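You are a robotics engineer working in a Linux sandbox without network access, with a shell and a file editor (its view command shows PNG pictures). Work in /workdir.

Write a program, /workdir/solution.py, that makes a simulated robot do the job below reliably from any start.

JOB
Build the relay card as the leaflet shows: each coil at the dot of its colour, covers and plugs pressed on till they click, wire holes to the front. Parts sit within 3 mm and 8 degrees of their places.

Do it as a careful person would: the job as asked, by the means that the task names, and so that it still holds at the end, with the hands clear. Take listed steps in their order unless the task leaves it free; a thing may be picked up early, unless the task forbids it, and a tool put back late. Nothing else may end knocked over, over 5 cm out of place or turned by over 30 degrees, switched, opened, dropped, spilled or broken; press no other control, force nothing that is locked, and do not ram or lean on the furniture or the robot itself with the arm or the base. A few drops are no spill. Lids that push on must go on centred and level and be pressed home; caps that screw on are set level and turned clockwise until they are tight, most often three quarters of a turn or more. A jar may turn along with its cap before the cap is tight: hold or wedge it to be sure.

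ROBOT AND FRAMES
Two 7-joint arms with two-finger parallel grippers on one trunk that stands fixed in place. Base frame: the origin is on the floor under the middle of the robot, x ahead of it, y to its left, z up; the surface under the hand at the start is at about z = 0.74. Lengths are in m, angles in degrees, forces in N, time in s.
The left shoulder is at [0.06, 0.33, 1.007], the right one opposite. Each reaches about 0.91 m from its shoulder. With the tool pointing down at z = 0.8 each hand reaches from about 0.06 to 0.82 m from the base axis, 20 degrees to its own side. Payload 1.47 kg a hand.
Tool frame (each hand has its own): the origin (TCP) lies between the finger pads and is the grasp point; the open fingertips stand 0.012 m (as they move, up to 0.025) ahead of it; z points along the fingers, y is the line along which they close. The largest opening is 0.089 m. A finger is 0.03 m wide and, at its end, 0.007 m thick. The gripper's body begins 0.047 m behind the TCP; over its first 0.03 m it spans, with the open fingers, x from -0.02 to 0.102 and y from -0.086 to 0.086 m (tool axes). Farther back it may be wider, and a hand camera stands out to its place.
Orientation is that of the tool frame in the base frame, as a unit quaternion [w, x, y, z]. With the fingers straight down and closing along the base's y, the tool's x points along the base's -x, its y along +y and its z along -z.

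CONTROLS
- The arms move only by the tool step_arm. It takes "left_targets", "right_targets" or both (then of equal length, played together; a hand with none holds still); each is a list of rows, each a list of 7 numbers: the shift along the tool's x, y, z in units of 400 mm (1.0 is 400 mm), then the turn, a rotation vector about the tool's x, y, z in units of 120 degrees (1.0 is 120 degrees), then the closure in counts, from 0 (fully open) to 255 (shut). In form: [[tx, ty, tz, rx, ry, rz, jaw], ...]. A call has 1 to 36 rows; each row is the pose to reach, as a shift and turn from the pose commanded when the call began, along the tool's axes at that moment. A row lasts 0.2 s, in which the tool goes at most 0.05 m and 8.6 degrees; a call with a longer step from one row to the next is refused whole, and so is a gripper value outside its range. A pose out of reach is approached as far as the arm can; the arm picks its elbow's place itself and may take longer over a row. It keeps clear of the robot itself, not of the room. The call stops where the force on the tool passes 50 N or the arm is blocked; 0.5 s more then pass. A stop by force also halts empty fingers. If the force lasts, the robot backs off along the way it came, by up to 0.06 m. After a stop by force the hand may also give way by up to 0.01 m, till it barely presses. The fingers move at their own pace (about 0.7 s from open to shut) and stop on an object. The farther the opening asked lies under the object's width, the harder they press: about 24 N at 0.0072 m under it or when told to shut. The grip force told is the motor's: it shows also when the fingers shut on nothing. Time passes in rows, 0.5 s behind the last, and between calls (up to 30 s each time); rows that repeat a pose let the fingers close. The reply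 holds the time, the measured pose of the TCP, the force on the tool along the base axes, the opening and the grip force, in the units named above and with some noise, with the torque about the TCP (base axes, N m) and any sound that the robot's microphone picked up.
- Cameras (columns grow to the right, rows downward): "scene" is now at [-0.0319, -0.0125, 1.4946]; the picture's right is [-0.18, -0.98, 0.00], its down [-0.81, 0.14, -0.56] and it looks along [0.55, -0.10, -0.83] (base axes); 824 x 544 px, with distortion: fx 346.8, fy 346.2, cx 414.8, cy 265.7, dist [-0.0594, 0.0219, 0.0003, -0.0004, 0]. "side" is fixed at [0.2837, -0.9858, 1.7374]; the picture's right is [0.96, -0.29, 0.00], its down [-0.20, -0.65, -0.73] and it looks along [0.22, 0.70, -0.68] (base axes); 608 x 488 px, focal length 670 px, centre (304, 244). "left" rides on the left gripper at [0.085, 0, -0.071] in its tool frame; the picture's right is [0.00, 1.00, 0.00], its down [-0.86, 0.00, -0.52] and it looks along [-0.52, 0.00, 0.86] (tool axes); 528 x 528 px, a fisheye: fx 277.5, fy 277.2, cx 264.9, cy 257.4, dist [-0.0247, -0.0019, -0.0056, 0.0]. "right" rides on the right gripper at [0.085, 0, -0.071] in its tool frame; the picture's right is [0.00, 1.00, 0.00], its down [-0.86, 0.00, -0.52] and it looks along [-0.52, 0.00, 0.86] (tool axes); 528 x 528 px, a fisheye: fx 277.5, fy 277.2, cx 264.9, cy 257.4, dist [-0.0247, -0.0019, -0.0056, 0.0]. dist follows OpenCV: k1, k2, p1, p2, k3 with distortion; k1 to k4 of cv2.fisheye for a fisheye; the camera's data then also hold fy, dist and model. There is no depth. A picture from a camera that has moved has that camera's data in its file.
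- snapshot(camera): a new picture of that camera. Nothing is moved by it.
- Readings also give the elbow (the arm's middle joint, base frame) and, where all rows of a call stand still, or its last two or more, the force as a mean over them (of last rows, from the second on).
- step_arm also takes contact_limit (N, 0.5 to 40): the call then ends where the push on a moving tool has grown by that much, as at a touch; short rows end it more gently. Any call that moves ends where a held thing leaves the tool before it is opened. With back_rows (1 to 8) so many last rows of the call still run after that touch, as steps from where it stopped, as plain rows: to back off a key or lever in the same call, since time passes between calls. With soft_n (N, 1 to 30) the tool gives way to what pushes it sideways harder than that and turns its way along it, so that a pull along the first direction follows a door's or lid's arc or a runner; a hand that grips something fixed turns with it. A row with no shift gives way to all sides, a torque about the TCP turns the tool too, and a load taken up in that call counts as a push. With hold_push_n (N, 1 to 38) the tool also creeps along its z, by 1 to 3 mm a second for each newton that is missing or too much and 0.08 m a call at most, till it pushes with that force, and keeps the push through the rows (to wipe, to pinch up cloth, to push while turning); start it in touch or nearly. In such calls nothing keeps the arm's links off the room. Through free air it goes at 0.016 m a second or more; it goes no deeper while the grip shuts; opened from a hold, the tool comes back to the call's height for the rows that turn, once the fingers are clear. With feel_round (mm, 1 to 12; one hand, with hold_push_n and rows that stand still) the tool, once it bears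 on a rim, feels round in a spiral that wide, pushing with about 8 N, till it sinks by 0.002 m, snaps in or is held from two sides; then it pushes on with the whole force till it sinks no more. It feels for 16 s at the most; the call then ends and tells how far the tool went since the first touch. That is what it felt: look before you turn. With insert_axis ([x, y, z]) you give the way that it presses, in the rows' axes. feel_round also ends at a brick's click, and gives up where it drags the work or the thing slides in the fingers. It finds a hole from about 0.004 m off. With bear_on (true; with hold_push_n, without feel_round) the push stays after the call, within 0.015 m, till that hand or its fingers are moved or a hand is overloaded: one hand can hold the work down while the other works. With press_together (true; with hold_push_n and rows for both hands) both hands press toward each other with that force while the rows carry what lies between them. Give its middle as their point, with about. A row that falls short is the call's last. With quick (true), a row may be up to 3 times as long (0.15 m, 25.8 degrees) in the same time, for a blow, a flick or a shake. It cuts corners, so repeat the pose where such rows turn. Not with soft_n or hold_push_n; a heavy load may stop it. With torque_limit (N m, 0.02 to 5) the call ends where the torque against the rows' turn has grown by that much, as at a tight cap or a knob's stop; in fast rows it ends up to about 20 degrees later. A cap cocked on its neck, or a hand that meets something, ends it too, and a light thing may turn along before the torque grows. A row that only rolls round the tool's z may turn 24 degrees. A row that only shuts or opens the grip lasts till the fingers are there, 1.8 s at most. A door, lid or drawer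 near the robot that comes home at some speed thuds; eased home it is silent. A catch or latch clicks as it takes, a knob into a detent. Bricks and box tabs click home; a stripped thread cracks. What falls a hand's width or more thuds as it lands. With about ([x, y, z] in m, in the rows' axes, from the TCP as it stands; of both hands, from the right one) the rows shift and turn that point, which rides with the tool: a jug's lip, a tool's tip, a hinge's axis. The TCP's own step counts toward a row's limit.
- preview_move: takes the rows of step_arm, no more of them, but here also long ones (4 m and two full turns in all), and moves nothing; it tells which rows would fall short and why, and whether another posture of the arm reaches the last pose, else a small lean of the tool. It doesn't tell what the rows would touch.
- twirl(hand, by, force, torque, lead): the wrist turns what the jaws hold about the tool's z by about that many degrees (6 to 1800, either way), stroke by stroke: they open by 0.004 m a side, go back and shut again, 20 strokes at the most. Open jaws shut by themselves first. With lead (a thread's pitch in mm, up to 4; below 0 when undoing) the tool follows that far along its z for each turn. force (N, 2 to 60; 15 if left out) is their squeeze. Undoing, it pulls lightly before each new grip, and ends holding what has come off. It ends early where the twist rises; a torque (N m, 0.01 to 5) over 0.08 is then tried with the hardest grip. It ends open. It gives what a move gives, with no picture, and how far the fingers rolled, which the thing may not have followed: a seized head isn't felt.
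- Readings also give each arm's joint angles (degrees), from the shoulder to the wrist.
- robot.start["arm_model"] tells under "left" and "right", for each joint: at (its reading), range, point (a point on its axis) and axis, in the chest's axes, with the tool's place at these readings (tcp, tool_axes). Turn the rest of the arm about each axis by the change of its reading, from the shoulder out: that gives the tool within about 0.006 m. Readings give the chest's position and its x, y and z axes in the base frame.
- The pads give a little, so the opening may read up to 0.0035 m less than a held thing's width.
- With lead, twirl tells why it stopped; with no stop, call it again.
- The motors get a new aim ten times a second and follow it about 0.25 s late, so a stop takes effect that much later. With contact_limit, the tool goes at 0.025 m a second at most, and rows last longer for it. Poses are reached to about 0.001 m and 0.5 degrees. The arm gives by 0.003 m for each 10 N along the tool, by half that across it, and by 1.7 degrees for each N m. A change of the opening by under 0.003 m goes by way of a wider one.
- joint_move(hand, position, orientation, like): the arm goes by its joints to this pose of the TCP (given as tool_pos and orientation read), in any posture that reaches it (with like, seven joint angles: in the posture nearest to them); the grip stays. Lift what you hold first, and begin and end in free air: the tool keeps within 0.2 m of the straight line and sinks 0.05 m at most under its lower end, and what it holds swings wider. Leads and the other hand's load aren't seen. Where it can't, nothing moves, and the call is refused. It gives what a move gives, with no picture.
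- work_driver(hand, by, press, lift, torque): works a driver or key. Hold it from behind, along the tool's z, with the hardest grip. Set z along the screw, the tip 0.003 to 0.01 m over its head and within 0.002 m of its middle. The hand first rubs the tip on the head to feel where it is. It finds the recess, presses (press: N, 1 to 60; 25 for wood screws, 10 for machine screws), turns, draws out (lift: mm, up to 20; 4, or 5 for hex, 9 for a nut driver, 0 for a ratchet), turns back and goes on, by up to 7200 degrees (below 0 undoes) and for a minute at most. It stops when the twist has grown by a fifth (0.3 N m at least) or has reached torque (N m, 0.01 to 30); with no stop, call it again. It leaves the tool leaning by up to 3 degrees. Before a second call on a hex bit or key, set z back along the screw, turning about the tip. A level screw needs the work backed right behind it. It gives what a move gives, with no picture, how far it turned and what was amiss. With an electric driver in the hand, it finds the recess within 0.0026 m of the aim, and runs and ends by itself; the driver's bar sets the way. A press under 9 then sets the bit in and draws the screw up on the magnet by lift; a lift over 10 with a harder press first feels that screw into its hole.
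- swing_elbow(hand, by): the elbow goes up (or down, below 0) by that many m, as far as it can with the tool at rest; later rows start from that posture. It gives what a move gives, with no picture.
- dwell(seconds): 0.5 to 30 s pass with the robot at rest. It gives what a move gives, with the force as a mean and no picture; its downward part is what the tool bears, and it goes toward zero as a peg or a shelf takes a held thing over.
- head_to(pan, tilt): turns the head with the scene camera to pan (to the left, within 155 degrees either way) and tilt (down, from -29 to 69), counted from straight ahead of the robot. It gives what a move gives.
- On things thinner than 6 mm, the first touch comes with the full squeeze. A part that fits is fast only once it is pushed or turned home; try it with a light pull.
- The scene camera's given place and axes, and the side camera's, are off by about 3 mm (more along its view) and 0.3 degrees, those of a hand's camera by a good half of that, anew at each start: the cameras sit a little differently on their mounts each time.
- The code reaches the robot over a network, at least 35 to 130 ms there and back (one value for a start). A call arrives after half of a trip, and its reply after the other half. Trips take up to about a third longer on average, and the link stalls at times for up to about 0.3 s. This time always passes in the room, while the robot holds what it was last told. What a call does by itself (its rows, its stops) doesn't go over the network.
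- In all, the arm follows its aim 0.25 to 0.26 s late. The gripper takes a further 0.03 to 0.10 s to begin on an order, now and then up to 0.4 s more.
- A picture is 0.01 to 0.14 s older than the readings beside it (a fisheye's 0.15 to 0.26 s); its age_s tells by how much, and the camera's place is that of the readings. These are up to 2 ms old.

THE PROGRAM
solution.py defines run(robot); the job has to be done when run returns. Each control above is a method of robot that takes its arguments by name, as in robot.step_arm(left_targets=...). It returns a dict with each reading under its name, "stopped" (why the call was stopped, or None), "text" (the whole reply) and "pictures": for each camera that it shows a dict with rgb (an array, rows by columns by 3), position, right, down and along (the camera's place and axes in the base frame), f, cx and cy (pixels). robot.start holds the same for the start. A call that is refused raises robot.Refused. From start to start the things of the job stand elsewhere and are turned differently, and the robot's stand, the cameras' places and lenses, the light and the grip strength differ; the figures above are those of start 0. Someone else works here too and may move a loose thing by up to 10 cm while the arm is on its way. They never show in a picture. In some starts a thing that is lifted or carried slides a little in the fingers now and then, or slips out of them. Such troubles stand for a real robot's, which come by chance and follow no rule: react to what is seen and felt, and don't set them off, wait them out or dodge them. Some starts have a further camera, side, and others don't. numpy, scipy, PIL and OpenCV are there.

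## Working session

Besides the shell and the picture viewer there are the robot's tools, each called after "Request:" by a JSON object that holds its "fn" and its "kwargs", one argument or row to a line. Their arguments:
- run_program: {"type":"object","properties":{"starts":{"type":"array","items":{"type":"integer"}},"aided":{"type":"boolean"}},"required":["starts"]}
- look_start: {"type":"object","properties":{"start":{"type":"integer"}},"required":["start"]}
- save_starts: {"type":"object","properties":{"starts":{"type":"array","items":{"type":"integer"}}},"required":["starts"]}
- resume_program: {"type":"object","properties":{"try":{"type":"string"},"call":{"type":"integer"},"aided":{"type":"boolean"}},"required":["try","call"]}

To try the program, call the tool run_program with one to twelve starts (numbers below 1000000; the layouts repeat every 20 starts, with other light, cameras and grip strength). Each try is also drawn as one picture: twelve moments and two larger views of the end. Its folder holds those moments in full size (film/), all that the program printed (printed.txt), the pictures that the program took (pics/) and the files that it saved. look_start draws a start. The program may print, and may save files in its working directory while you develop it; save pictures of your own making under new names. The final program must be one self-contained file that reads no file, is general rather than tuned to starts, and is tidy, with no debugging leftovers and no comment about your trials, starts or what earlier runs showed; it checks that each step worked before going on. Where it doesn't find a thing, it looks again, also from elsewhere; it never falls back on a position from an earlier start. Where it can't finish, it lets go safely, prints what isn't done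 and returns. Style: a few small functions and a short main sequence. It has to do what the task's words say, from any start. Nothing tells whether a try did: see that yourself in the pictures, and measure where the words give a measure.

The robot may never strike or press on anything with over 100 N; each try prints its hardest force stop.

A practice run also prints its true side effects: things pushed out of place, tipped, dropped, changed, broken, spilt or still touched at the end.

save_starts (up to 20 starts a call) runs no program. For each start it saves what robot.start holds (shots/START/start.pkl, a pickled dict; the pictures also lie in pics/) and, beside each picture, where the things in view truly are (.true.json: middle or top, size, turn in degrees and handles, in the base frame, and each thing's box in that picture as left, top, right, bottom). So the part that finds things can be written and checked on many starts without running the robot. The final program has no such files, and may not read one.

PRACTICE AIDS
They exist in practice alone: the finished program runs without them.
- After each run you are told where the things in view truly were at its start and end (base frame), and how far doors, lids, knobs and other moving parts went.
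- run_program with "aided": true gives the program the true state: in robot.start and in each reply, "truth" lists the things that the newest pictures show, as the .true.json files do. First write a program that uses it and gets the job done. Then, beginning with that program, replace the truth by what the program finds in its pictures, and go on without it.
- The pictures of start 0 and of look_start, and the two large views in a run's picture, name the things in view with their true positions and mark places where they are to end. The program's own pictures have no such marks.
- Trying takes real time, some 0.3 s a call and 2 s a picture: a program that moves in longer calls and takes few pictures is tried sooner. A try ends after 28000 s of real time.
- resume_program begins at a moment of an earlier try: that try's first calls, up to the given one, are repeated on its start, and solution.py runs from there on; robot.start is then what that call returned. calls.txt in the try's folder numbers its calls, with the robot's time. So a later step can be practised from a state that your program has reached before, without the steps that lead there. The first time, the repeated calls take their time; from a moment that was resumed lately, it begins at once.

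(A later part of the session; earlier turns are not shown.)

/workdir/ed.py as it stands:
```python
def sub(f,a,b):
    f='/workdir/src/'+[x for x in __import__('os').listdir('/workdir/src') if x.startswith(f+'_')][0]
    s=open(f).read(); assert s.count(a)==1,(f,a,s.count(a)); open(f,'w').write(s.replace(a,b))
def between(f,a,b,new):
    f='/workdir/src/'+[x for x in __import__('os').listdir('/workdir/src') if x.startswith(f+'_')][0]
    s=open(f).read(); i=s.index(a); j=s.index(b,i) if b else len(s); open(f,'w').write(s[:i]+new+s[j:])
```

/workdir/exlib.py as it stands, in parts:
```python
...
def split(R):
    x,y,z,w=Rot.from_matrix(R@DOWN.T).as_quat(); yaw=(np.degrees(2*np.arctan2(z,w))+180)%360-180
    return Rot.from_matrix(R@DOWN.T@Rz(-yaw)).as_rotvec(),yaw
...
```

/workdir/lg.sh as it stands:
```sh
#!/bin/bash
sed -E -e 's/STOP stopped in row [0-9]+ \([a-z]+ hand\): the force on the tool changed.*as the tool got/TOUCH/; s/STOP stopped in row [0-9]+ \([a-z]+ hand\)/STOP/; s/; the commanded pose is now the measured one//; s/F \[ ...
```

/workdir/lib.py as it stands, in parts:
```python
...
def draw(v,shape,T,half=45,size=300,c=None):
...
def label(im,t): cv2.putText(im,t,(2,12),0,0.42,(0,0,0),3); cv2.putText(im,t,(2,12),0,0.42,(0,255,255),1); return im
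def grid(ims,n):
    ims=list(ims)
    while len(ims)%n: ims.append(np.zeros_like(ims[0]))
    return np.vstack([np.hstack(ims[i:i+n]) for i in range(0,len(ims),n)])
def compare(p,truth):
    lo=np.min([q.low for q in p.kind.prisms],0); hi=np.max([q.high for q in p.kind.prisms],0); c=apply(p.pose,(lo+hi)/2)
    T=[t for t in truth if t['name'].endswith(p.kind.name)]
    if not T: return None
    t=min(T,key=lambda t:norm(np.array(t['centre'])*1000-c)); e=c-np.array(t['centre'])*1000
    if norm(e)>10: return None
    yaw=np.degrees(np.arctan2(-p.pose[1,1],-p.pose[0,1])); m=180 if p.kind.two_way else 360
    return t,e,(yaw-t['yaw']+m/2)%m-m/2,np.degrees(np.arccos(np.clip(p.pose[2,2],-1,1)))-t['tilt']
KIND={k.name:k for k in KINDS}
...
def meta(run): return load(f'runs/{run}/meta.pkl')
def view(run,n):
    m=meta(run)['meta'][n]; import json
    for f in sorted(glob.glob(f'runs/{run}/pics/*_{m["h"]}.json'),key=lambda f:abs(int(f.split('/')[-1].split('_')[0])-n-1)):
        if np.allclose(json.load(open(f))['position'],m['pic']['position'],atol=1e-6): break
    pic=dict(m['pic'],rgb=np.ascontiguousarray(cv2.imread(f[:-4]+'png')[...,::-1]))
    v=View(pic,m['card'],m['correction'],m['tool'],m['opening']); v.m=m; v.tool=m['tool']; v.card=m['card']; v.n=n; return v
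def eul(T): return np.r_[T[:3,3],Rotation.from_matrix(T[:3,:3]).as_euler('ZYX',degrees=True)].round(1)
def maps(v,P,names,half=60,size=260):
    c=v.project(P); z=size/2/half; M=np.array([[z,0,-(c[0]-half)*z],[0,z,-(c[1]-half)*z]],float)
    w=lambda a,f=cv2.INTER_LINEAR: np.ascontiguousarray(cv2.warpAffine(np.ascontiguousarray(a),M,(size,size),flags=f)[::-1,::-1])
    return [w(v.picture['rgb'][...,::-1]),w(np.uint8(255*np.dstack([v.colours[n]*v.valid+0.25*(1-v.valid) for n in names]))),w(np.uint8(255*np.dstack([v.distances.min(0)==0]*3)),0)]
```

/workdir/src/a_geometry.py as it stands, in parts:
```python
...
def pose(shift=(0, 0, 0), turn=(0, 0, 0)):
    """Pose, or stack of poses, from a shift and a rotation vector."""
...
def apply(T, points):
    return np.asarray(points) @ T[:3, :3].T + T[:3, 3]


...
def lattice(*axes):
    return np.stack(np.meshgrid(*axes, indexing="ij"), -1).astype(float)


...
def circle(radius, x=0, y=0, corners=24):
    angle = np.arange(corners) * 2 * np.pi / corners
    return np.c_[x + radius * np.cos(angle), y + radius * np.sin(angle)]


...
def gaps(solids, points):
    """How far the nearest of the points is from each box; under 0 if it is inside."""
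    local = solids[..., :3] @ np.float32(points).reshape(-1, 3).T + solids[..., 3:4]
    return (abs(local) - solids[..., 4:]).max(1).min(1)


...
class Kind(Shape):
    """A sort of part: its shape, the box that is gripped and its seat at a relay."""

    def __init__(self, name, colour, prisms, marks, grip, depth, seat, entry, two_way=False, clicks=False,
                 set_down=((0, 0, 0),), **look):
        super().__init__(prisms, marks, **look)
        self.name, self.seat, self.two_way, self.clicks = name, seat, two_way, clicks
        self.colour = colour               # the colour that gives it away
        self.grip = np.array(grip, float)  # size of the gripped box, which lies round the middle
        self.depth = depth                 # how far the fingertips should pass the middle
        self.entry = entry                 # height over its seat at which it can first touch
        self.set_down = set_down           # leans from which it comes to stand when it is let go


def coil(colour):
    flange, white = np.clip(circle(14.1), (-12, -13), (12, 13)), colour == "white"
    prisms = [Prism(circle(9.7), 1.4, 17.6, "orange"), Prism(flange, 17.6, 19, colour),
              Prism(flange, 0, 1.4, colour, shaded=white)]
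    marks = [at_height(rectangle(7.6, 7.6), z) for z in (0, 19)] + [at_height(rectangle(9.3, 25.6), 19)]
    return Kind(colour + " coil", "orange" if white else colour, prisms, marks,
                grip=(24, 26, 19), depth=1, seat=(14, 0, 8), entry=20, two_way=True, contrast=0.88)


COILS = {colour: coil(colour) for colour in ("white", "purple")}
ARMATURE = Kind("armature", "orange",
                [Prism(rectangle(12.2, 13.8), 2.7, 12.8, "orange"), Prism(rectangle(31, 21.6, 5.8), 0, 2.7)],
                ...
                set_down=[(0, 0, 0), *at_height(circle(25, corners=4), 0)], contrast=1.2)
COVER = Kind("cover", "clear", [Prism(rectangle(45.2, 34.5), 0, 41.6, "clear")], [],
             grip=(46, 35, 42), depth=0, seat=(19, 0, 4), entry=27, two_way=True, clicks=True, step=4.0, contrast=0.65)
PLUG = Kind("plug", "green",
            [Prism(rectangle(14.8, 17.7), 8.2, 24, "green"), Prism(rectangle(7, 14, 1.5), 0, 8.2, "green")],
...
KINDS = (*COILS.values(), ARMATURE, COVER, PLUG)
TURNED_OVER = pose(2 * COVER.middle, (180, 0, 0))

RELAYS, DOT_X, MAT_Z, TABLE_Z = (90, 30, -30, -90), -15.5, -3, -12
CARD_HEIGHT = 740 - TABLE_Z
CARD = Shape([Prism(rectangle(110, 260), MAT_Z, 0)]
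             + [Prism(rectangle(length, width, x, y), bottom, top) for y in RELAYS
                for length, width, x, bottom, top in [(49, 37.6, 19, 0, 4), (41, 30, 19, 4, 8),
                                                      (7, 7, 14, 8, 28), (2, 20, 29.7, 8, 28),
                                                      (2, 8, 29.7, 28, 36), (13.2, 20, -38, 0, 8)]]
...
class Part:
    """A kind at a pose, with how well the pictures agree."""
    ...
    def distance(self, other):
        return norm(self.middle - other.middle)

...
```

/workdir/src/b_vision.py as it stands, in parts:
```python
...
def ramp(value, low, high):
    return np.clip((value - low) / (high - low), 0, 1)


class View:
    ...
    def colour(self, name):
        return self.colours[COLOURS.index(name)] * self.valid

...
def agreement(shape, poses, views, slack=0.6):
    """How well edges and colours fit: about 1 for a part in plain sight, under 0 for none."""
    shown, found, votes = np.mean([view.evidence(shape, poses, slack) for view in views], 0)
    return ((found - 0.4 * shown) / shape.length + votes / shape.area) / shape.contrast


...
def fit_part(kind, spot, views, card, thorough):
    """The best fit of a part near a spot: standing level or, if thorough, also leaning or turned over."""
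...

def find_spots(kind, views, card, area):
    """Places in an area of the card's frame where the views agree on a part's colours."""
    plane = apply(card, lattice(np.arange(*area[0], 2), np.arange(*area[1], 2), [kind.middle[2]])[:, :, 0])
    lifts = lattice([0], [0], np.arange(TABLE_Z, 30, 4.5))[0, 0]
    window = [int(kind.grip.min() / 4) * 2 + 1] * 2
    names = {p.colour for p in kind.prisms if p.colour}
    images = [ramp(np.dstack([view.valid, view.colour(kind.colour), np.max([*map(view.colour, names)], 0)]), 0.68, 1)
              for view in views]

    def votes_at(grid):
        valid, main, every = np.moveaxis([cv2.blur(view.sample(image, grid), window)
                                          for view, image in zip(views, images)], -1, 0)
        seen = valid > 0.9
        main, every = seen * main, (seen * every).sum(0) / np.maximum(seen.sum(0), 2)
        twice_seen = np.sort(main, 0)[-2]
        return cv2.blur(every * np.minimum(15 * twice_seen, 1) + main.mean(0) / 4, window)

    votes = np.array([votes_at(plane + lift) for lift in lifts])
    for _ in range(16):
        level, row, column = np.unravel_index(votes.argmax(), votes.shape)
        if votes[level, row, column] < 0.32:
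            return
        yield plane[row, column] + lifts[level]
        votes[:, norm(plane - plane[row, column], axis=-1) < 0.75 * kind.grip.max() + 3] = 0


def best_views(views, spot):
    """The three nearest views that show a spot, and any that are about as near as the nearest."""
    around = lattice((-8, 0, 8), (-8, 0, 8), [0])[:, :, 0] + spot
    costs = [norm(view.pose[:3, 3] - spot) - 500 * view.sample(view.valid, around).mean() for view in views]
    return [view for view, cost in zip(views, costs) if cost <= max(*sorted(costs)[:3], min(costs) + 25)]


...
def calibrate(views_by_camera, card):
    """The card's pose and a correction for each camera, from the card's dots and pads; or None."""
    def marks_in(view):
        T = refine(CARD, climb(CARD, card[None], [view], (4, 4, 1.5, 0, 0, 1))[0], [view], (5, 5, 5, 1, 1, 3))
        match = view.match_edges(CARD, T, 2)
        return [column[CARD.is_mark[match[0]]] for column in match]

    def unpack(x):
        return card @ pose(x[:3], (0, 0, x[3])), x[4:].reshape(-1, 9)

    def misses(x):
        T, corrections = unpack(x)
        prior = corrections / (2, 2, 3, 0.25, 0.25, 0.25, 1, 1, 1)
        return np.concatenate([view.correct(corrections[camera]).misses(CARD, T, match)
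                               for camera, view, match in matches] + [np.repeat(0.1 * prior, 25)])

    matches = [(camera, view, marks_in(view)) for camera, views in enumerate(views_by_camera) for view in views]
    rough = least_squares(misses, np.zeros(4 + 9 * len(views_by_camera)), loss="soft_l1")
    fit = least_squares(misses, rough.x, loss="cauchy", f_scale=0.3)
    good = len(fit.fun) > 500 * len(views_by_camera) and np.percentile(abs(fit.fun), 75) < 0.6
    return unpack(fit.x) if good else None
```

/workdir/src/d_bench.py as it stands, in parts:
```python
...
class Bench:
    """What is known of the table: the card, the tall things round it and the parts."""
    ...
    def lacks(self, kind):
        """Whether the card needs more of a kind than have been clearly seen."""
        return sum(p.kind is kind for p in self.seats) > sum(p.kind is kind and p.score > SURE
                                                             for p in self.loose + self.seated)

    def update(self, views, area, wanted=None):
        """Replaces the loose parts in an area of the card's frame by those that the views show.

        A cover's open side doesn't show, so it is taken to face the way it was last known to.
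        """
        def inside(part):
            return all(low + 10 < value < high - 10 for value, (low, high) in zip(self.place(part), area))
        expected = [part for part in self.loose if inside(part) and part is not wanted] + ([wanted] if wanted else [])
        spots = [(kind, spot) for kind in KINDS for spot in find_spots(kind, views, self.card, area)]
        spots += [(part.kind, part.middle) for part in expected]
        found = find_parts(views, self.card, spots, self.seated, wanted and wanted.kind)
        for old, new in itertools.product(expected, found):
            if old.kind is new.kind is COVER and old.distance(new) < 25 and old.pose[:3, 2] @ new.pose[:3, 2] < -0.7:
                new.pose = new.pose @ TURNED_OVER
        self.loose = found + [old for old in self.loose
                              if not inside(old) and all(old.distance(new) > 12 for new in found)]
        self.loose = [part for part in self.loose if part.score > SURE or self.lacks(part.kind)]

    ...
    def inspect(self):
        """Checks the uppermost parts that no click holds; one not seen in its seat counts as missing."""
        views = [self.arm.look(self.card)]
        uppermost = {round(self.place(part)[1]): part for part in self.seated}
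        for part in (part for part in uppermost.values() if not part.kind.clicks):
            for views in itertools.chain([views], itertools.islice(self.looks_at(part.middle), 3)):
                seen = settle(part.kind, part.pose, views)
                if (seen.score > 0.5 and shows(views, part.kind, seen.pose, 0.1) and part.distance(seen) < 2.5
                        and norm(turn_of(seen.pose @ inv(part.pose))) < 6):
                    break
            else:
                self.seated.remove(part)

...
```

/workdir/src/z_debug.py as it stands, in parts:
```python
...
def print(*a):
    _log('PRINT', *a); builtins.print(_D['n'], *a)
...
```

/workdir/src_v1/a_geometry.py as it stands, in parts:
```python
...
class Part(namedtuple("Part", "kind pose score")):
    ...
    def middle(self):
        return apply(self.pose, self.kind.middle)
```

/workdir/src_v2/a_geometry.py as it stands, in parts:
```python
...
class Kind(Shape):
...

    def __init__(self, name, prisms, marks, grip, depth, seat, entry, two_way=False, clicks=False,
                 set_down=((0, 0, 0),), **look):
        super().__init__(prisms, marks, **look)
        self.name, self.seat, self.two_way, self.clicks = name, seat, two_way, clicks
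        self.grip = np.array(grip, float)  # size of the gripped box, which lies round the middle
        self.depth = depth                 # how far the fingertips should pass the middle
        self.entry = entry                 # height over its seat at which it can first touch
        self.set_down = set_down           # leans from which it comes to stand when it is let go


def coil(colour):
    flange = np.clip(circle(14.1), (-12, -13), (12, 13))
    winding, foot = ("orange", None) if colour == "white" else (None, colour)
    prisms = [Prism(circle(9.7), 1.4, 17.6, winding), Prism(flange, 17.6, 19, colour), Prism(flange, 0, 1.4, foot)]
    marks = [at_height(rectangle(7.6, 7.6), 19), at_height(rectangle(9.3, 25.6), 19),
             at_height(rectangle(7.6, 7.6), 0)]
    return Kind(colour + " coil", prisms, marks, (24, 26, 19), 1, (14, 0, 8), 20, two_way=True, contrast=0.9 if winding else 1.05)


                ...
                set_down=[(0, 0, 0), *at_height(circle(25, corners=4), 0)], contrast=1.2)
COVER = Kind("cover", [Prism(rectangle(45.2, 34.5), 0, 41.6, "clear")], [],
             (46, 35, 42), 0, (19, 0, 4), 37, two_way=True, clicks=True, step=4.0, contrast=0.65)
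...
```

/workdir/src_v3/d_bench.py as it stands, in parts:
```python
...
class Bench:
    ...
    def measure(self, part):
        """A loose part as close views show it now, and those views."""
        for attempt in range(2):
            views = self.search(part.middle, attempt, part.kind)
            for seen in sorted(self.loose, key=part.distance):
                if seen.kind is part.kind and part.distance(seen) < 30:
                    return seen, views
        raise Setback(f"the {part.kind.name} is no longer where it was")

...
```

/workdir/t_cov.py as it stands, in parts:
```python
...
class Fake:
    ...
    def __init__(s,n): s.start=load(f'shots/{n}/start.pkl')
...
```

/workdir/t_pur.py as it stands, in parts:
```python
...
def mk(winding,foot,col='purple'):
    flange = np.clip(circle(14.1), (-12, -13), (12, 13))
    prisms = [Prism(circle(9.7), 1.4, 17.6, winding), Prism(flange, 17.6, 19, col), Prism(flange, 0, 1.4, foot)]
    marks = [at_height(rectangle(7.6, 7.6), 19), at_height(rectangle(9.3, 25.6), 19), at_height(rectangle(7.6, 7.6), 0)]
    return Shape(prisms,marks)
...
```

```bash
cd /workdir && python - <<'E'
from ed import *
sub('b','75) < 0.6','75) < 1')
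sub('d','part.distance(seen) < 2.5','part.distance(seen) < 3')
E
sed -i 's/v.colours\[n\]\*v.valid+/v.colour(n)+/' lib.py
cat > t_see.py <<'E'
import os; os.environ['OMP_NUM_THREADS']=os.environ['OPENBLAS_NUM_THREADS']='1'
from lib import *
import warnings; warnings.simplefilter('ignore')
ims=[]
for run,a,b,P in [('012_start90',534,680,(489,34,761)),('012_start97',1090,1245,(410,144,758))]:
    P=np.array(P,float)
    for e in meta(run)['events']:
        if e[0]!='update' or not a<e[1][0]<b: continue
        card=meta(run)['meta'][e[1][0]]['card']; q=apply(inv(card),P)
        if not all(lo<u<hi for u,(lo,hi) in zip(q,e[2])): print(run,e[1],'outside'); continue
        V=[view(run,n) for n in e[1]]
        t=[t for v in V for t in v.m['truth'] if norm(np.array(t['centre'])*1000-P)<4][:1]
        sp=[(s-P).round() for s in find_spots(ARMATURE,V,card,e[2]) if norm(s-P)<25]
        B=best_views(V,P); f=fit_part(ARMATURE,P+(sp[0] if sp else 0),B,card,True)
        print(run,[v.n for v in B],[(x['tilt'],x['yaw']) for x in t],'spots',sp,eul(inv(card)@f.pose),round(f.score,2),compare(f,t) and compare(f,t)[1:])
        if len(ims)%6<6 and len(ims)<(6 if '90' in run else 12):
            for v in B[:3]: ims+= [label(draw(v,ARMATURE,f.pose,35,220),str(v.n)),maps(v,P,('orange','purple','white'),35,220)[0]]
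cv2.imwrite('o.png',grid(ims,6))
E
python t_see.py
```

```text
012_start90 [544, 547, 550, 553] [(151, -46.0)] spots [] [ -45.3   55.6   13.9 -135.4    0.2  149.8] 0.72 (array([-0.42, -0.47,  0.01]), np.float64(0.4507007206132414), np.float64(-1.230121773168861))
012_start90 [570, 573, 576, 579, 582, 585, 588, 591] outside
012_start90 [594, 597] outside
012_start90 [600, 603] outside
012_start90 [606, 609] outside
012_start90 [613, 616, 619, 622, 625, 628, 631, 634] outside
012_start90 [639, 645, 648] [(151, -46.0)] spots [] [ -45.    55.3   13.9 -137.4   -1.2  150.3] 0.69 (array([-0.26, -0.65,  0.13]), np.float64(-2.2756102352365417), np.float64(-0.7158604487093498))
012_start90 [663, 666] outside
012_start90 [669, 672] outside
012_start90 [675, 678] outside
012_start97 [1105, 1108] [(180, 161.0)] spots [] [ -33.   109.2   11.3   70.9   -0.  -180. ] 0.51 (array([-0.42,  0.88, -0.31]), np.float64(-0.26936334457298017), np.float64(0.0))
012_start97 [1111, 1114] outside
012_start97 [1117, 1120] outside
012_start97 [1125, 1128] [(180, 161.0)] spots [] [ -31.6  107.5   11.    70.8    0.  -180. ] 0.74 (array([ 1.04, -0.82, -0.67]), np.float64(-0.3444267314318381), np.float64(-1.478779324770585e-06))
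012_start97 [1179, 1185, 1188] [(180, 161.0)] spots [] [-31.7 107.6  11.7  71.    0.  180. ] 0.85 (array([ 0.84, -0.74,  0.1 ]), np.float64(-0.07563242811659165), np.float64(0.0))
012_start97 [1205, 1208, 1211, 1214, 1217, 1220, 1223, 1226] outside
012_start97 [1230, 1233] [(180, 161.0)] spots [] [ -32.8  109.4   11.5   70.6   -0.  -180. ] 0.42 (array([-0.14,  1.12, -0.12]), np.float64(-0.5095901095512829), np.float64(-8.537736562175269e-07))
012_start97 [1236, 1239] outside
012_start97 [1242, 1245] outside
```

View /workdir/o.png

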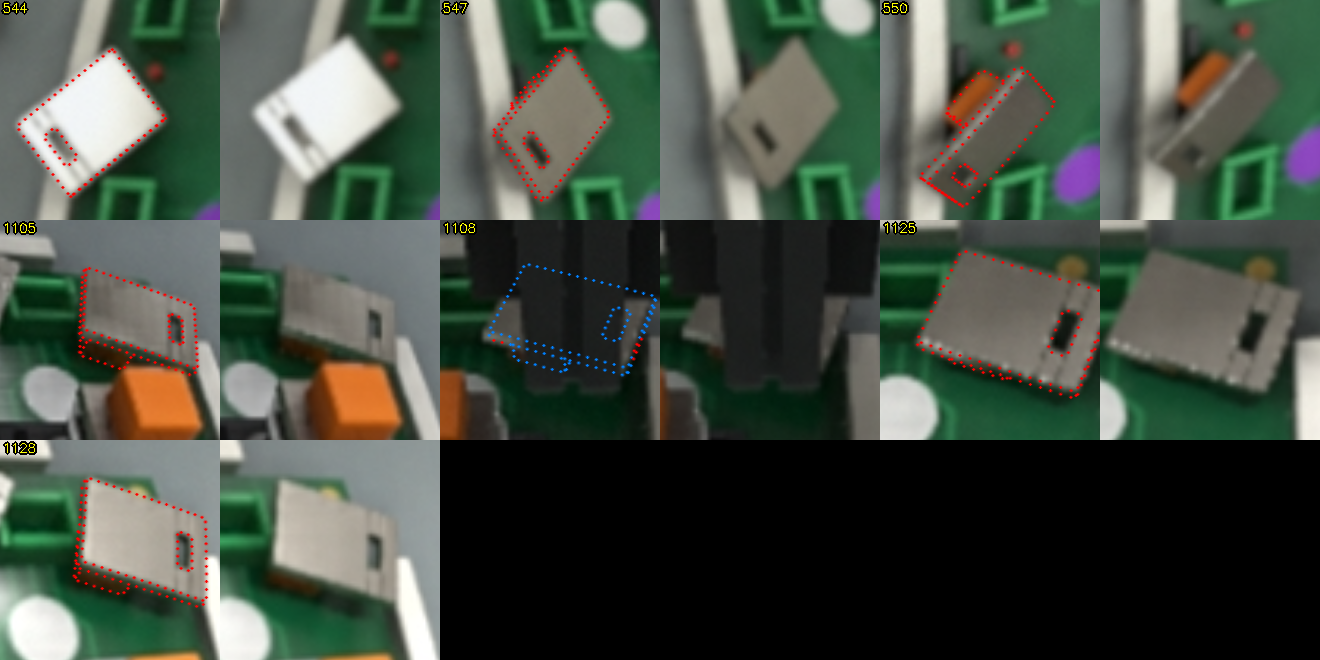

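```bash
cd /workdir && cat > t_see2.py <<'E'
import os; os.environ['OMP_NUM_THREADS']=os.environ['OPENBLAS_NUM_THREADS']='1'
from lib import *
import warnings; warnings.simplefilter('ignore')
# all toppled parts in aided runs
seen={}
for d in sorted(glob.glob('runs/0*/meta.pkl')):
    run=d.split('/')[1]
    for n,m in meta(run)['meta'].items():
        for t in m['truth'] or []:
            if t['tilt']>50 and t['centre'][2]<0.8 and t['centre'][2]>0.7: seen.setdefault((run,t['name'],tuple(np.round(t['centre'],2)),round(t['tilt'],-1)),[]).append(n)
for k,v in seen.items():
    if len(v)>2: print(k[0],k[1],np.array(k[2]),k[3],v[0],v[-1],len(v))
ims=[]
for run,ns,P in [('012_start90',(544,547,550,553,639,645),(489,34,761)),('012_start97',(1105,1125,1128,1179,1185,1188),(410,144,758))]:
    for n in ns: ims+=maps(view(run,n),np.array(P,float),('clear','green','white'),110,220)[:2]
cv2.imwrite('o.png',grid(ims,6))
E
python t_see2.py
```

```text
005_start0 relay armature [0.52 0.02 0.77] 110 216 519 63
005_start0 relay armature [ 0.51 -0.1   0.76] 180 369 588 46
005_start0 clear relay cover [ 0.57 -0.12  0.79] 60 450 484 8
005_start0 relay armature [ 0.52 -0.14  0.76] 180 495 638 22
005_start0 relay armature [ 0.52 -0.15  0.76] 180 529 558 7
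005_start0 relay armature [0.52 0.02 0.76] 140 533 634 7
005_start0 relay armature [0.52 0.03 0.76] 140 564 638 15
005_start0 relay armature [ 0.52 -0.1   0.76] 180 599 638 9
005_start0 green terminal plug [ 0.49 -0.1   0.76] 80 603 638 8
005_start11 relay armature [0.52 0.04 0.76] 110 260 589 69
007_start0 green terminal plug [ 0.49 -0.24  0.76] 90 577 642 21
007_start0 green terminal plug [ 0.41 -0.06  0.76] 90 658 668 4
007_start1 green terminal plug [ 0.4  -0.15  0.76] 90 9 534 146
007_start1 green terminal plug [0.41 0.04 0.76] 90 550 560 4
007_start8 green terminal plug [ 0.34 -0.22  0.76] 90 9 564 153
007_start8 green terminal plug [ 0.33 -0.14  0.76] 90 573 852 74
007_start8 green terminal plug [ 0.3  -0.07  0.76] 90 855 958 31
007_start8 green terminal plug [ 0.31 -0.11  0.76] 90 981 986 4
009_start24 clear relay cover [ 0.34 -0.1   0.77] 90 638 805 49
009_start24 green terminal plug [ 0.35 -0.07  0.76] 90 891 970 23
009_start29 green terminal plug [ 0.33 -0.22  0.76] 90 9 724 231
009_start29 purple coil [ 0.51 -0.02  0.77] 100 140 724 195
009_start36 clear relay cover [ 0.49 -0.14  0.77] 90 522 717 63
009_start36 clear relay cover [0.41 0.04 0.77] 180 733 742 4
009_start36 clear relay cover [0.4  0.04 0.77] 180 764 773 4
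012_start82 relay armature [ 0.28 -0.08  0.76] 110 377 509 41
012_start82 clear relay cover [ 0.42 -0.02  0.78] 90 579 908 104
012_start82 clear relay cover [0.31 0.04 0.78] 180 915 1260 3
012_start82 clear relay cover [0.3  0.04 0.77] 180 925 1197 45
012_start82 clear relay cover [0.32 0.16 0.78] 160 1074 1163 30
012_start82 clear relay cover [0.28 0.13 0.77] 180 1207 1249 15
012_start82 clear relay cover [0.31 0.04 0.77] 180 1267 1283 6
012_start82 clear relay cover [0.3  0.04 0.77] 90 1298 1314 6
012_start82 green terminal plug [0.4  0.09 0.76] 90 1375 1443 23
012_start82 green terminal plug [0.28 0.06 0.76] 90 1518 2151 197
012_start82 green terminal plug [0.44 0.14 0.76] 90 1692 2188 150
012_start82 green terminal plug [0.4  0.04 0.77] 90 1869 2051 61
012_start82 green terminal plug [0.4  0.05 0.77] 90 2063 2181 34
012_start86 white coil [0.55 0.18 0.76] 160 105 142 13
012_start86 white coil [0.55 0.12 0.77] 180 154 511 108
012_start90 relay armature [0.49 0.03 0.76] 150 535 1066 177
012_start91 purple coil [0.55 0.04 0.77] 160 225 273 17
012_start91 purple coil [ 0.43 -0.01  0.76] 180 286 295 4
012_start91 purple coil [0.55 0.01 0.77] 180 307 3248 457
012_start91 purple coil [0.56 0.01 0.77] 180 715 2077 122
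012_start91 clear relay cover [ 0.49 -0.2   0.77] 180 1859 1901 15
012_start91 clear relay cover [ 0.41 -0.01  0.77] 180 1919 2016 25
012_start91 clear relay cover [ 0.41 -0.01  0.77] 90 2031 2048 6
012_start91 green terminal plug [ 0.42 -0.01  0.76] 90 2121 2211 25
012_start91 green terminal plug [ 0.45 -0.06  0.76] 90 2165 3209 233
012_start91 purple coil [0.55 0.02 0.78] 180 2252 2307 13
012_start91 green terminal plug [ 0.4  -0.01  0.76] 90 2259 2276 6
012_start91 purple coil [0.55 0.01 0.78] 180 2313 3130 179
012_start91 green terminal plug [ 0.39 -0.01  0.76] 90 2433 3099 43
012_start93 relay armature [0.57 0.2  0.75] 110 341 408 26
012_start94 purple coil [0.5  0.14 0.76] 180 135 194 19
012_start94 purple coil [ 0.45 -0.05  0.77] 180 205 805 165
012_start94 relay armature [ 0.36 -0.04  0.76] 150 361 519 46
012_start94 relay armature [ 0.32 -0.03  0.76] 110 528 622 31
012_start94 clear relay cover [ 0.41 -0.01  0.78] 160 707 805 31
012_start94 purple coil [ 0.27 -0.07  0.78] 160 820 835 5
012_start94 clear relay cover [ 0.21 -0.03  0.77] 150 820 838 6
012_start94 purple coil [ 0.24 -0.07  0.77] 180 855 1171 104
012_start94 green terminal plug [ 0.3  -0.08  0.76] 100 855 1464 200
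012_start94 clear relay cover [ 0.17 -0.03  0.76] 130 861 993 38
012_start94 clear relay cover [ 0.17 -0.03  0.76] 120 934 954 7
012_start94 clear relay cover [ 0.17 -0.02  0.76] 130 996 1204 67
012_start94 purple coil [0.45 0.01 0.77] 180 1182 1464 95
012_start94 clear relay cover [ 0.17 -0.01  0.76] 130 1207 1351 49
012_start94 clear relay cover [ 0.17 -0.    0.76] 130 1356 1464 37
012_start96 purple coil [0.48 0.16 0.76] 170 163 234 23
012_start96 purple coil [0.55 0.   0.77] 180 245 886 177
012_start96 relay armature [0.58 0.1  0.77] 70 340 422 27
012_start96 relay armature [0.55 0.03 0.76] 130 519 620 33
012_start96 relay armature [0.41 0.04 0.76] 110 635 689 14
012_start96 clear relay cover [ 0.66 -0.17  0.76] 180 848 886 17
012_start97 purple coil [0.48 0.14 0.77] 60 134 591 149
012_start97 relay armature [0.41 0.14 0.76] 180 685 1689 316
```

View /workdir/o.png

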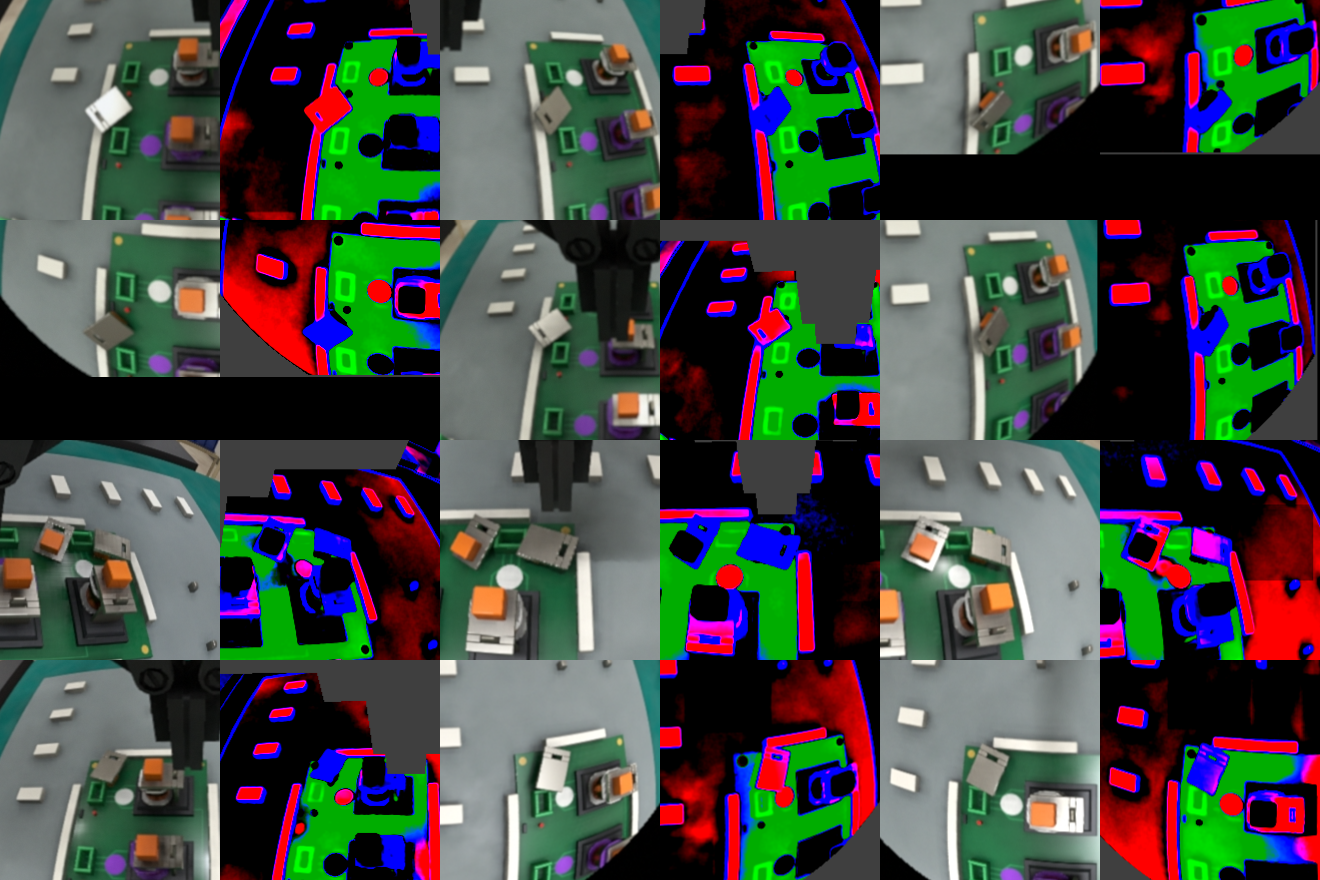

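```bash
cd /workdir && cat > e6.py <<'E'
from ed import *
sub('b','''def find_spots(kind, views, card, area):
    """Places in an area of the card's frame where the views agree on a part's colours."""
    plane = apply(card, lattice(np.arange(*area[0], 2), np.arange(*area[1], 2), [kind.middle[2]])[:, :, 0])
    lifts = lattice([0], [0], np.arange(TABLE_Z, 30, 4.5))[0, 0]
    window = [int(kind.grip.min() / 4) * 2 + 1] * 2
    names = {p.colour for p in kind.prisms if p.colour}
    images = [ramp(np.dstack([view.valid, view.colour(kind.colour), np.max([*map(view.colour, names)], 0)]), 0.68, 1)
              for view in views]
''','''def find_spots(cue, views, card, area):
    """Places in an area of the card's frame where the views agree on a cue."""
    plane = apply(card, lattice(np.arange(*area[0], 2), np.arange(*area[1], 2), [cue.kind.middle[2]])[:, :, 0])
    lifts = lattice([0], [0], np.arange(TABLE_Z, 30, 4.5))[0, 0]
    window, names = [int(min(cue.size) / 4) * 2 + 1] * 2, cue.colours
    images = [ramp(np.dstack([view.valid, view.colour(names[0]), np.max([*map(view.colour, names)], 0)]), 0.68, 1)
              for view in views]
''')
sub('b','0.75 * kind.grip.max() + 3] = 0','0.75 * max(cue.size) + 3] = 0')
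sub('b','    for _ in range(16):','    for _ in range(cue.most):')
sub('a','''    def __init__(self, name, colour, prisms, marks,''','''    def __init__(self, name, prisms, marks,''')
sub('a','''        self.colour = colour               # the colour that gives it away
''','')
sub('a','''Kind(colour + " coil", "orange" if white else colour, prisms, marks,''','''Kind(colour + " coil", prisms, marks,''')
sub('a','''    flange, white = np.clip(circle(14.1), (-12, -13), (12, 13)), colour == "white"
''','''    flange = np.clip(circle(14.1), (-12, -13), (12, 13))
''')
sub('a','shaded=white)','shaded=colour == "white")')
sub('a','Kind("armature", "orange",','Kind("armature",')
sub('a','Kind("cover", "clear", [','Kind("cover", [')
sub('a','Kind("plug", "green",','Kind("plug",')
sub('a','''TURNED_OVER = pose(2 * COVER.middle, (180, 0, 0))
''','''TURNED_OVER = pose(2 * COVER.middle, (180, 0, 0))

# A cue is a patch that gives a part away; the first of its colours has to show.
Cue = namedtuple("Cue", "kind colours size most", defaults=[16])
CUES = [Cue(kind, colours, kind.grip) for kind, colours in zip(
    KINDS, [("orange", "white"), ("purple", "orange"), ("orange",), ("clear",), ("green",)])]
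ARMATURE_UNDERSIDE = Cue(ARMATURE, ("clear", "white"), (18, 24), most=50)
''')
sub('d','''        spots = [(kind, spot) for kind in KINDS for spot in find_spots(kind, views, self.card, area)]
''','''        cues = CUES + [ARMATURE_UNDERSIDE] if self.setbacks and self.lacks(ARMATURE) else CUES
        spots = [(cue.kind, spot) for cue in cues for spot in find_spots(cue, views, self.card, area)
                 if gaps(self.tall, spot).min() > -5]
''')
E
python e6.py; cat > t_under.py <<'E'
from t_cov import *
import lib; cv2.setNumThreads(1); lib.FOUND=0.48
for job in sys.argv[1:]:
    run,a,z=job.split(':'); a=int(a); z=int(z); M=meta(run)
    for e in M['events']:
        if e[0]!='update' or not a<e[1][0]<z or len(e[1])<5: continue
        V=[view(run,n) for n in e[1]]; card=V[0].card; t0=time.time()
        b=Bench(Fake(0)); b.card=card; b.tall=M['tall']; b.setbacks=1; b.seated=[Part(KIND[k],T) for k,T in V[-1].m['seated']]
        b.seats=[Part(k,np.eye(4)) for k in KINDS for _ in range(9)]
        U=list(find_spots(ARMATURE_UNDERSIDE,V,card,e[2]))
        b.update(V,e[2]); truth=list({(t['name'],tuple(t['centre'])):t for v in V for t in v.m['truth']}.values()); hit=[]; ok=[]
        for t in truth:
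            if 'arma' in t['name'] and t['tilt']>90: print('  rank',[(i,(s-np.array(t['centre'])*1000).round()) for i,s in enumerate(U) if norm(s-np.array(t['centre'])*1000)<25],'of',len(U),sum(gaps(b.tall,s).min()>-5 for s in U),'tilt',t['tilt'])
        for p in b.loose:
            r=compare(p,truth)
            if not r: print(run,e[1][0],'FALSE',p.kind.name,eul(inv(card)@p.pose),round(p.score,2)); continue
            hit.append(r[0]); ok.append('%s%.2f%s'%(p.kind.name[:2],p.score,'!'*(r[0]['tilt']>50)))
            if norm(r[1])>3.5 or (abs(r[3])>7 and not p.kind.two_way) or (r[0]['tilt']<40 and abs(r[2])>8): print(run,e[1][0],'OFF',p.kind.name,eul(inv(card)@p.pose),round(p.score,2),r[1].round(1),round(r[2]),'tilt',r[0]['tilt'],'yaw',r[0]['yaw'])
        for t in truth:
            c2=np.array(t['centre'])*1000; q=apply(inv(card),c2)
            if t not in hit and all(lo+12<u<hi-12 for u,(lo,hi) in zip(q,e[2])) and all(norm(c2-p.middle)>10 or not t['name'].endswith(p.kind.name) for p in b.seated+b.loose): print(run,e[1][0],'MISS',t['name'],q.round(),t['tilt'])
        print(run,e[1][0],'%.0fs'%(time.time()-t0),*ok,flush=True)
E
(timeout 570 python t_under.py 012_start90:534:770 012_start94:360:400 > o1.txt 2>&1 &) ; timeout 570 python t_under.py 012_start97:1163:1330 012_start96:518:560 012_start97:133:230  > o2.txt 2>&1; cat o1.txt o2.txt
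```

```text
  rank [(6, array([-3., -2.,  1.]))] of 50 42 tilt 151
012_start90 544 MISS relay armature [-51.  54.   8.] 151
012_start90 544 54s
  rank [] of 50 44 tilt 151
012_start90 570 FALSE plug [ -38.   -91.9   19.1   -0.1    0.  -180. ] 0.53
012_start90 570 64s co1.23 co1.21 co1.14 co1.06 pl0.95 pl0.92 pl0.90 pl0.86
  rank [] of 50 43 tilt 151
012_start90 613 39s co1.19 co1.18 co1.15 co1.03 pl0.98 pl0.97 pl0.93 pl0.87
  rank [(1, array([-3., -2.,  1.]))] of 50 40 tilt 151
012_start90 639 MISS relay armature [-51.  54.   8.] 151
012_start90 639 31s
  rank [(3, array([-3., -2.,  1.]))] of 50 39 tilt 151
012_start90 700 MISS relay armature [-51.  54.   8.] 151
012_start90 700 35s
  rank [] of 50 46 tilt 151
012_start90 726 66s co1.13 co1.12 co1.10 co1.07 pl0.91 pl0.88 pl0.85 pl0.85
  rank [] of 50 44 tilt 151
012_start90 769 FALSE plug [ -37.6  -91.3   19.1   -1.3   -0.  -180. ] 0.55
012_start90 769 68s co1.20 co1.13 co1.07 co1.03 pl0.87 pl0.86 pl0.79 pl0.78
  rank [(14, array([ 2.,  1., 11.])), (47, array([22.,  9., -7.]))] of 50 34 tilt 146
012_start94 370 FALSE plug [ -54.8   29.7    3.4 -178.7  -90.     0. ] 0.51
012_start94 370 55s ar0.90 ar0.77!
  rank [(14, array([ 2., -3.,  2.]))] of 50 44 tilt 146
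012_start94 396 OFF cover [  47.8 -260.2   -1.5  178.8    0.    -0. ] 1.09 [-3.2 -0.4  1.7] -1 tilt 0 yaw -90.0
012_start94 396 90s co1.22 co1.21 co1.10 co1.09 pl0.92 pl0.92 pl0.90 pl0.89 ar0.74!
  rank [(1, array([1., 2., 4.]))] of 50 36 tilt 180
012_start97 1179 47s ar0.85!
  rank [] of 50 43 tilt 180
012_start97 1205 58s co1.28 co1.26 co1.19 co1.11 pl0.97 pl0.94 pl0.94 pl0.90
  rank [] of 50 45 tilt 180
012_start97 1255 42s co1.27 co1.18 co1.17 co1.11 pl1.00 pl0.99 pl0.94 pl0.87
  rank [(0, array([3., 2., 4.]))] of 50 35 tilt 180
012_start97 1281 27s ar0.54!
  rank [] of 50 36 tilt 134
012_start96 529 42s ar0.77!
  rank [] of 50 38 tilt 134
012_start96 555 56s co1.22 co1.14 co1.08 co0.96 pl0.90 pl0.85 pl0.84 pl0.84 ar0.71!
012_start97 137 64s pu1.12 ar1.10 ar1.03 ar0.98 wh0.94 ar0.81 pu0.68!
012_start97 163 FALSE plug [ -37.4  -91.    18.8    0.1   -0.  -180. ] 0.51
012_start97 163 64s co1.32 co1.16 co1.14 co1.08 pl1.02 pl0.95 pl0.94 pl0.87 ar0.70
012_start97 207 MISS purple coil [ 39. 113.  14.] 62
012_start97 207 33s
012_start97 226 78s ar1.05 ar1.05 ar1.01 ar1.02 wh1.01 pu0.89 pu0.78!
```

```bash
cd /workdir && ./lg.sh 012_start97 | awk '/STRESS drop purple/,/^== 6[0-9][0-9] /' | grep -E "^== |^> (update|plan_move|set_down|insert|pick)|PRINT|shows.*purple" | cut -c1-210 | head -42
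```

```text
PRINT Setback: STRESS drop purple coil.
> update [v137 v140 v143 v146 v149 v152 v155 v158] [purple coil(-0.6 199.8 -4.5|179.5 0 0.0)1.12 armature(-211.9 84.1 -12.9|-32.5 0 0)1.10 armature(-155.1 287.6 -3.7|-166.9 0 0)1.03 armature(-60.1 305.9 -7.1|-8
> update [v163 v166 v169 v172 v175 v178 v181 v184] [cover(-21.2 -204.5 -2.4|97.2 0 0.0)1.32 cover(38.0 -272.6 -3.2|159.1 0 0)1.16 cover(50.6 -189.8 -2.3|-179.7 0 0.0)1.14 cover(-29.3 -259.5 -2.7|-0.1 0 0)1.08 p
> update [v187 v190] [purple coil(44.5 119.6 10.6|-126.7 61.2 -4.5)0.92] n 16 cpu6.9
> update [v193 v196] [] n 16 cpu2.5
> update [v199 v202] [] n 16 cpu1.3
== 202 fill purple coil(14.0 30.0 8.0|0 0 0.0)1.00
> plan_move -> [purple coil(44.5 119.6 10.6|-126.7 61.2 -4.5)0.92 left G[5.8 (-16.5 0 32.5|0.0 -15.0 0) w26.0 o38] (14.0 30.0 8.0|0 0 0.0) True] cpu0.3
> update [v207 v210] [armature(40.1 108.4 21.0|112.1 71.3 65.8)0.62] n 16 cpu7.3
> update [v207 v210 v213 v216] [armature(36.3 104.8 15.0|113.3 -59.5 128.9)0.60] n 16 cpu21.4
> update [v207 v210 v213 v216 v219 v222] [] n 15 cpu18.5
PRINT Setback: the purple coil is no longer where it was.
> update [v226 v229 v232 v235 v238 v241 v244 v247] [armature(-149.1 23.0 -4.3|-139.9 0 0.0)1.05 armature(-211.7 84.0 -13.1|-32.5 0 0)1.05 armature(-155.1 287.3 -4.5|-166.9 0 0)1.01 white coil(54.8 199.8 -4.4|-1
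> update [v252 v255 v258 v261 v264 v267 v270 v273] [cover(-21.6 -203.8 -2.4|97.7 0 0)1.22 cover(-29.1 -260.2 -3.0|0 0 0)1.14 cover(34.1 -165.6 -2.6|0.8 0 0)1.14 armature(-149.2 23.4 -3.0|-139.9 0 0)1.10 cover(3
> update [v276 v279] [] n 16 cpu5.5
> update [v282 v285] [] n 16 cpu6.1
> update [v288 v291] [] n 16 cpu4.3
== 291 fill purple coil(14.0 30.0 8.0|0 0 0.0)1.00
> plan_move -> [purple coil(44.5 119.1 8.4|57.0 -59.5 -0.1)0.78 left G[12.3 (23.8 0 30.7|0.0 30.0 0) w26.0 o38] (-115.0 -10.0 -3.0|0 0 0.0) False] cpu4.2
> update [v296 v299] [] n 15 cpu6.4
> update [v296 v299 v302 v305] [] n 15 cpu11.2
> update [v296 v299 v302 v305 v308 v311] [] n 15 cpu12.8
PRINT Setback: the purple coil is no longer where it was.
> update [v315 v318 v321 v324 v327 v330 v333 v336] [armature(-211.5 84.1 -12.8|-32.5 0 0.0)1.05 armature(-149.0 23.2 -4.1|-140.1 0 0)1.03 armature(-60.2 306.0 -8.0|-10.5 -2.8 -20.4)1.00 white coil(55.1 200.0 -4
> update [v341 v344 v347 v350 v353 v356 v359 v362] [cover(-21.4 -203.8 -2.9|98.0 0 0.0)1.20 cover(34.7 -165.6 -3.5|-179.4 0 0.0)1.19 cover(37.5 -271.9 -2.5|159.8 0 0)1.16 cover(-29.1 -260.1 -2.7|179.6 0 0)1.13 
> update [v365 v368] [] n 16 cpu2.5
> update [v371 v374] [] n 16 cpu3.1
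> update [v377 v380] [] n 16 cpu1.6
== 380 fill purple coil(14.0 30.0 8.0|0 0 0.0)1.00
> plan_move -> [purple coil(44.6 118.9 9.0|-122.4 58.8 1.9)0.65 left G[4.5 (-15.8 0 29.8|0.0 -15.0 0) w26.0 o38] (14.0 30.0 8.0|0 0 0.0) True] cpu0.3
> update [v385 v388] [purple coil(44.5 118.9 8.9|-119.5 58.8 5.2)0.72] n 16 cpu9.9
> update [v385 v388 v391 v394] [purple coil(44.5 119.1 9.1|60.0 -59.7 -3.9)0.78] n 16 cpu27.9
> update [v385 v388 v391 v394 v397 v400] [] n 15 cpu15.3
PRINT Setback: the purple coil is no longer where it was.
> update [v410 v413 v416 v419 v422 v425 v428 v431] [armature(-211.8 84.3 -13.1|-32.4 0 0)1.11 purple coil(-0.4 199.9 -4.3|-0.7 0 0)1.08 armature(-60.0 305.6 -7.3|-7.4 -3.1 -24.8)1.02 armature(-154.9 287.5 -3.6|
> update [v436 v439 v442 v445 v448 v451 v454 v457] [cover(-21.2 -204.7 -2.6|-82.5 0 0)1.27 cover(34.5 -165.9 -3.1|179.9 0 0)1.24 cover(38.3 -272.9 -3.5|-20.9 0 0)1.17 cover(-29.2 -259.8 -2.9|179.9 0 0.0)1.08 pl
> update [v460 v463] [purple coil(44.4 119.7 10.5|-120.1 61.8 2.9)0.83] n 16 cpu8.7
> update [v466 v469] [] n 16 cpu6.2
> update [v472 v475] [] n 16 cpu10.2
== 475 fill purple coil(14.0 30.0 8.0|0 0 0.0)1.00
> plan_move -> [purple coil(44.4 119.7 10.5|-120.1 61.8 2.9)0.83 left G[12.3 (-23.8 0 30.7|180.0 30.0 0) w26.0 o38] (-115.0 -10.0 -3.0|180.0 0 0.0) False] cpu5.4
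> update [v480 v483] [purple coil(44.0 119.5 7.8|-126.8 58.8 -5.7)0.83] n 16 cpu15.3
```

```bash
cd /workdir && cat > t_see3.py <<'E'
import os; os.environ['OMP_NUM_THREADS']=os.environ['OPENBLAS_NUM_THREADS']='1'
from lib import *
import warnings; warnings.simplefilter('ignore')
run='012_start97'; k=COILS['purple']
T=[e for e in meta(run)['events'] if e[0]=='update' and e[1]==[385,388,391,394]][0][3][0][1]; ims=[]
for n in (207,210,213,216,219,222,296,299,302,305,308,311):
    v=view(run,n); a=agreement(k,T,[v])[0]
    ims+=[label(draw(v,k,T,45,210),'%d %.2f'%(n,a)),maps(v,apply(T,k.middle),('purple','green','orange'),45,210)[1]]
cv2.imwrite('o.png',grid(ims,6))
E
python t_see3.py
```

```text
(no output)
```

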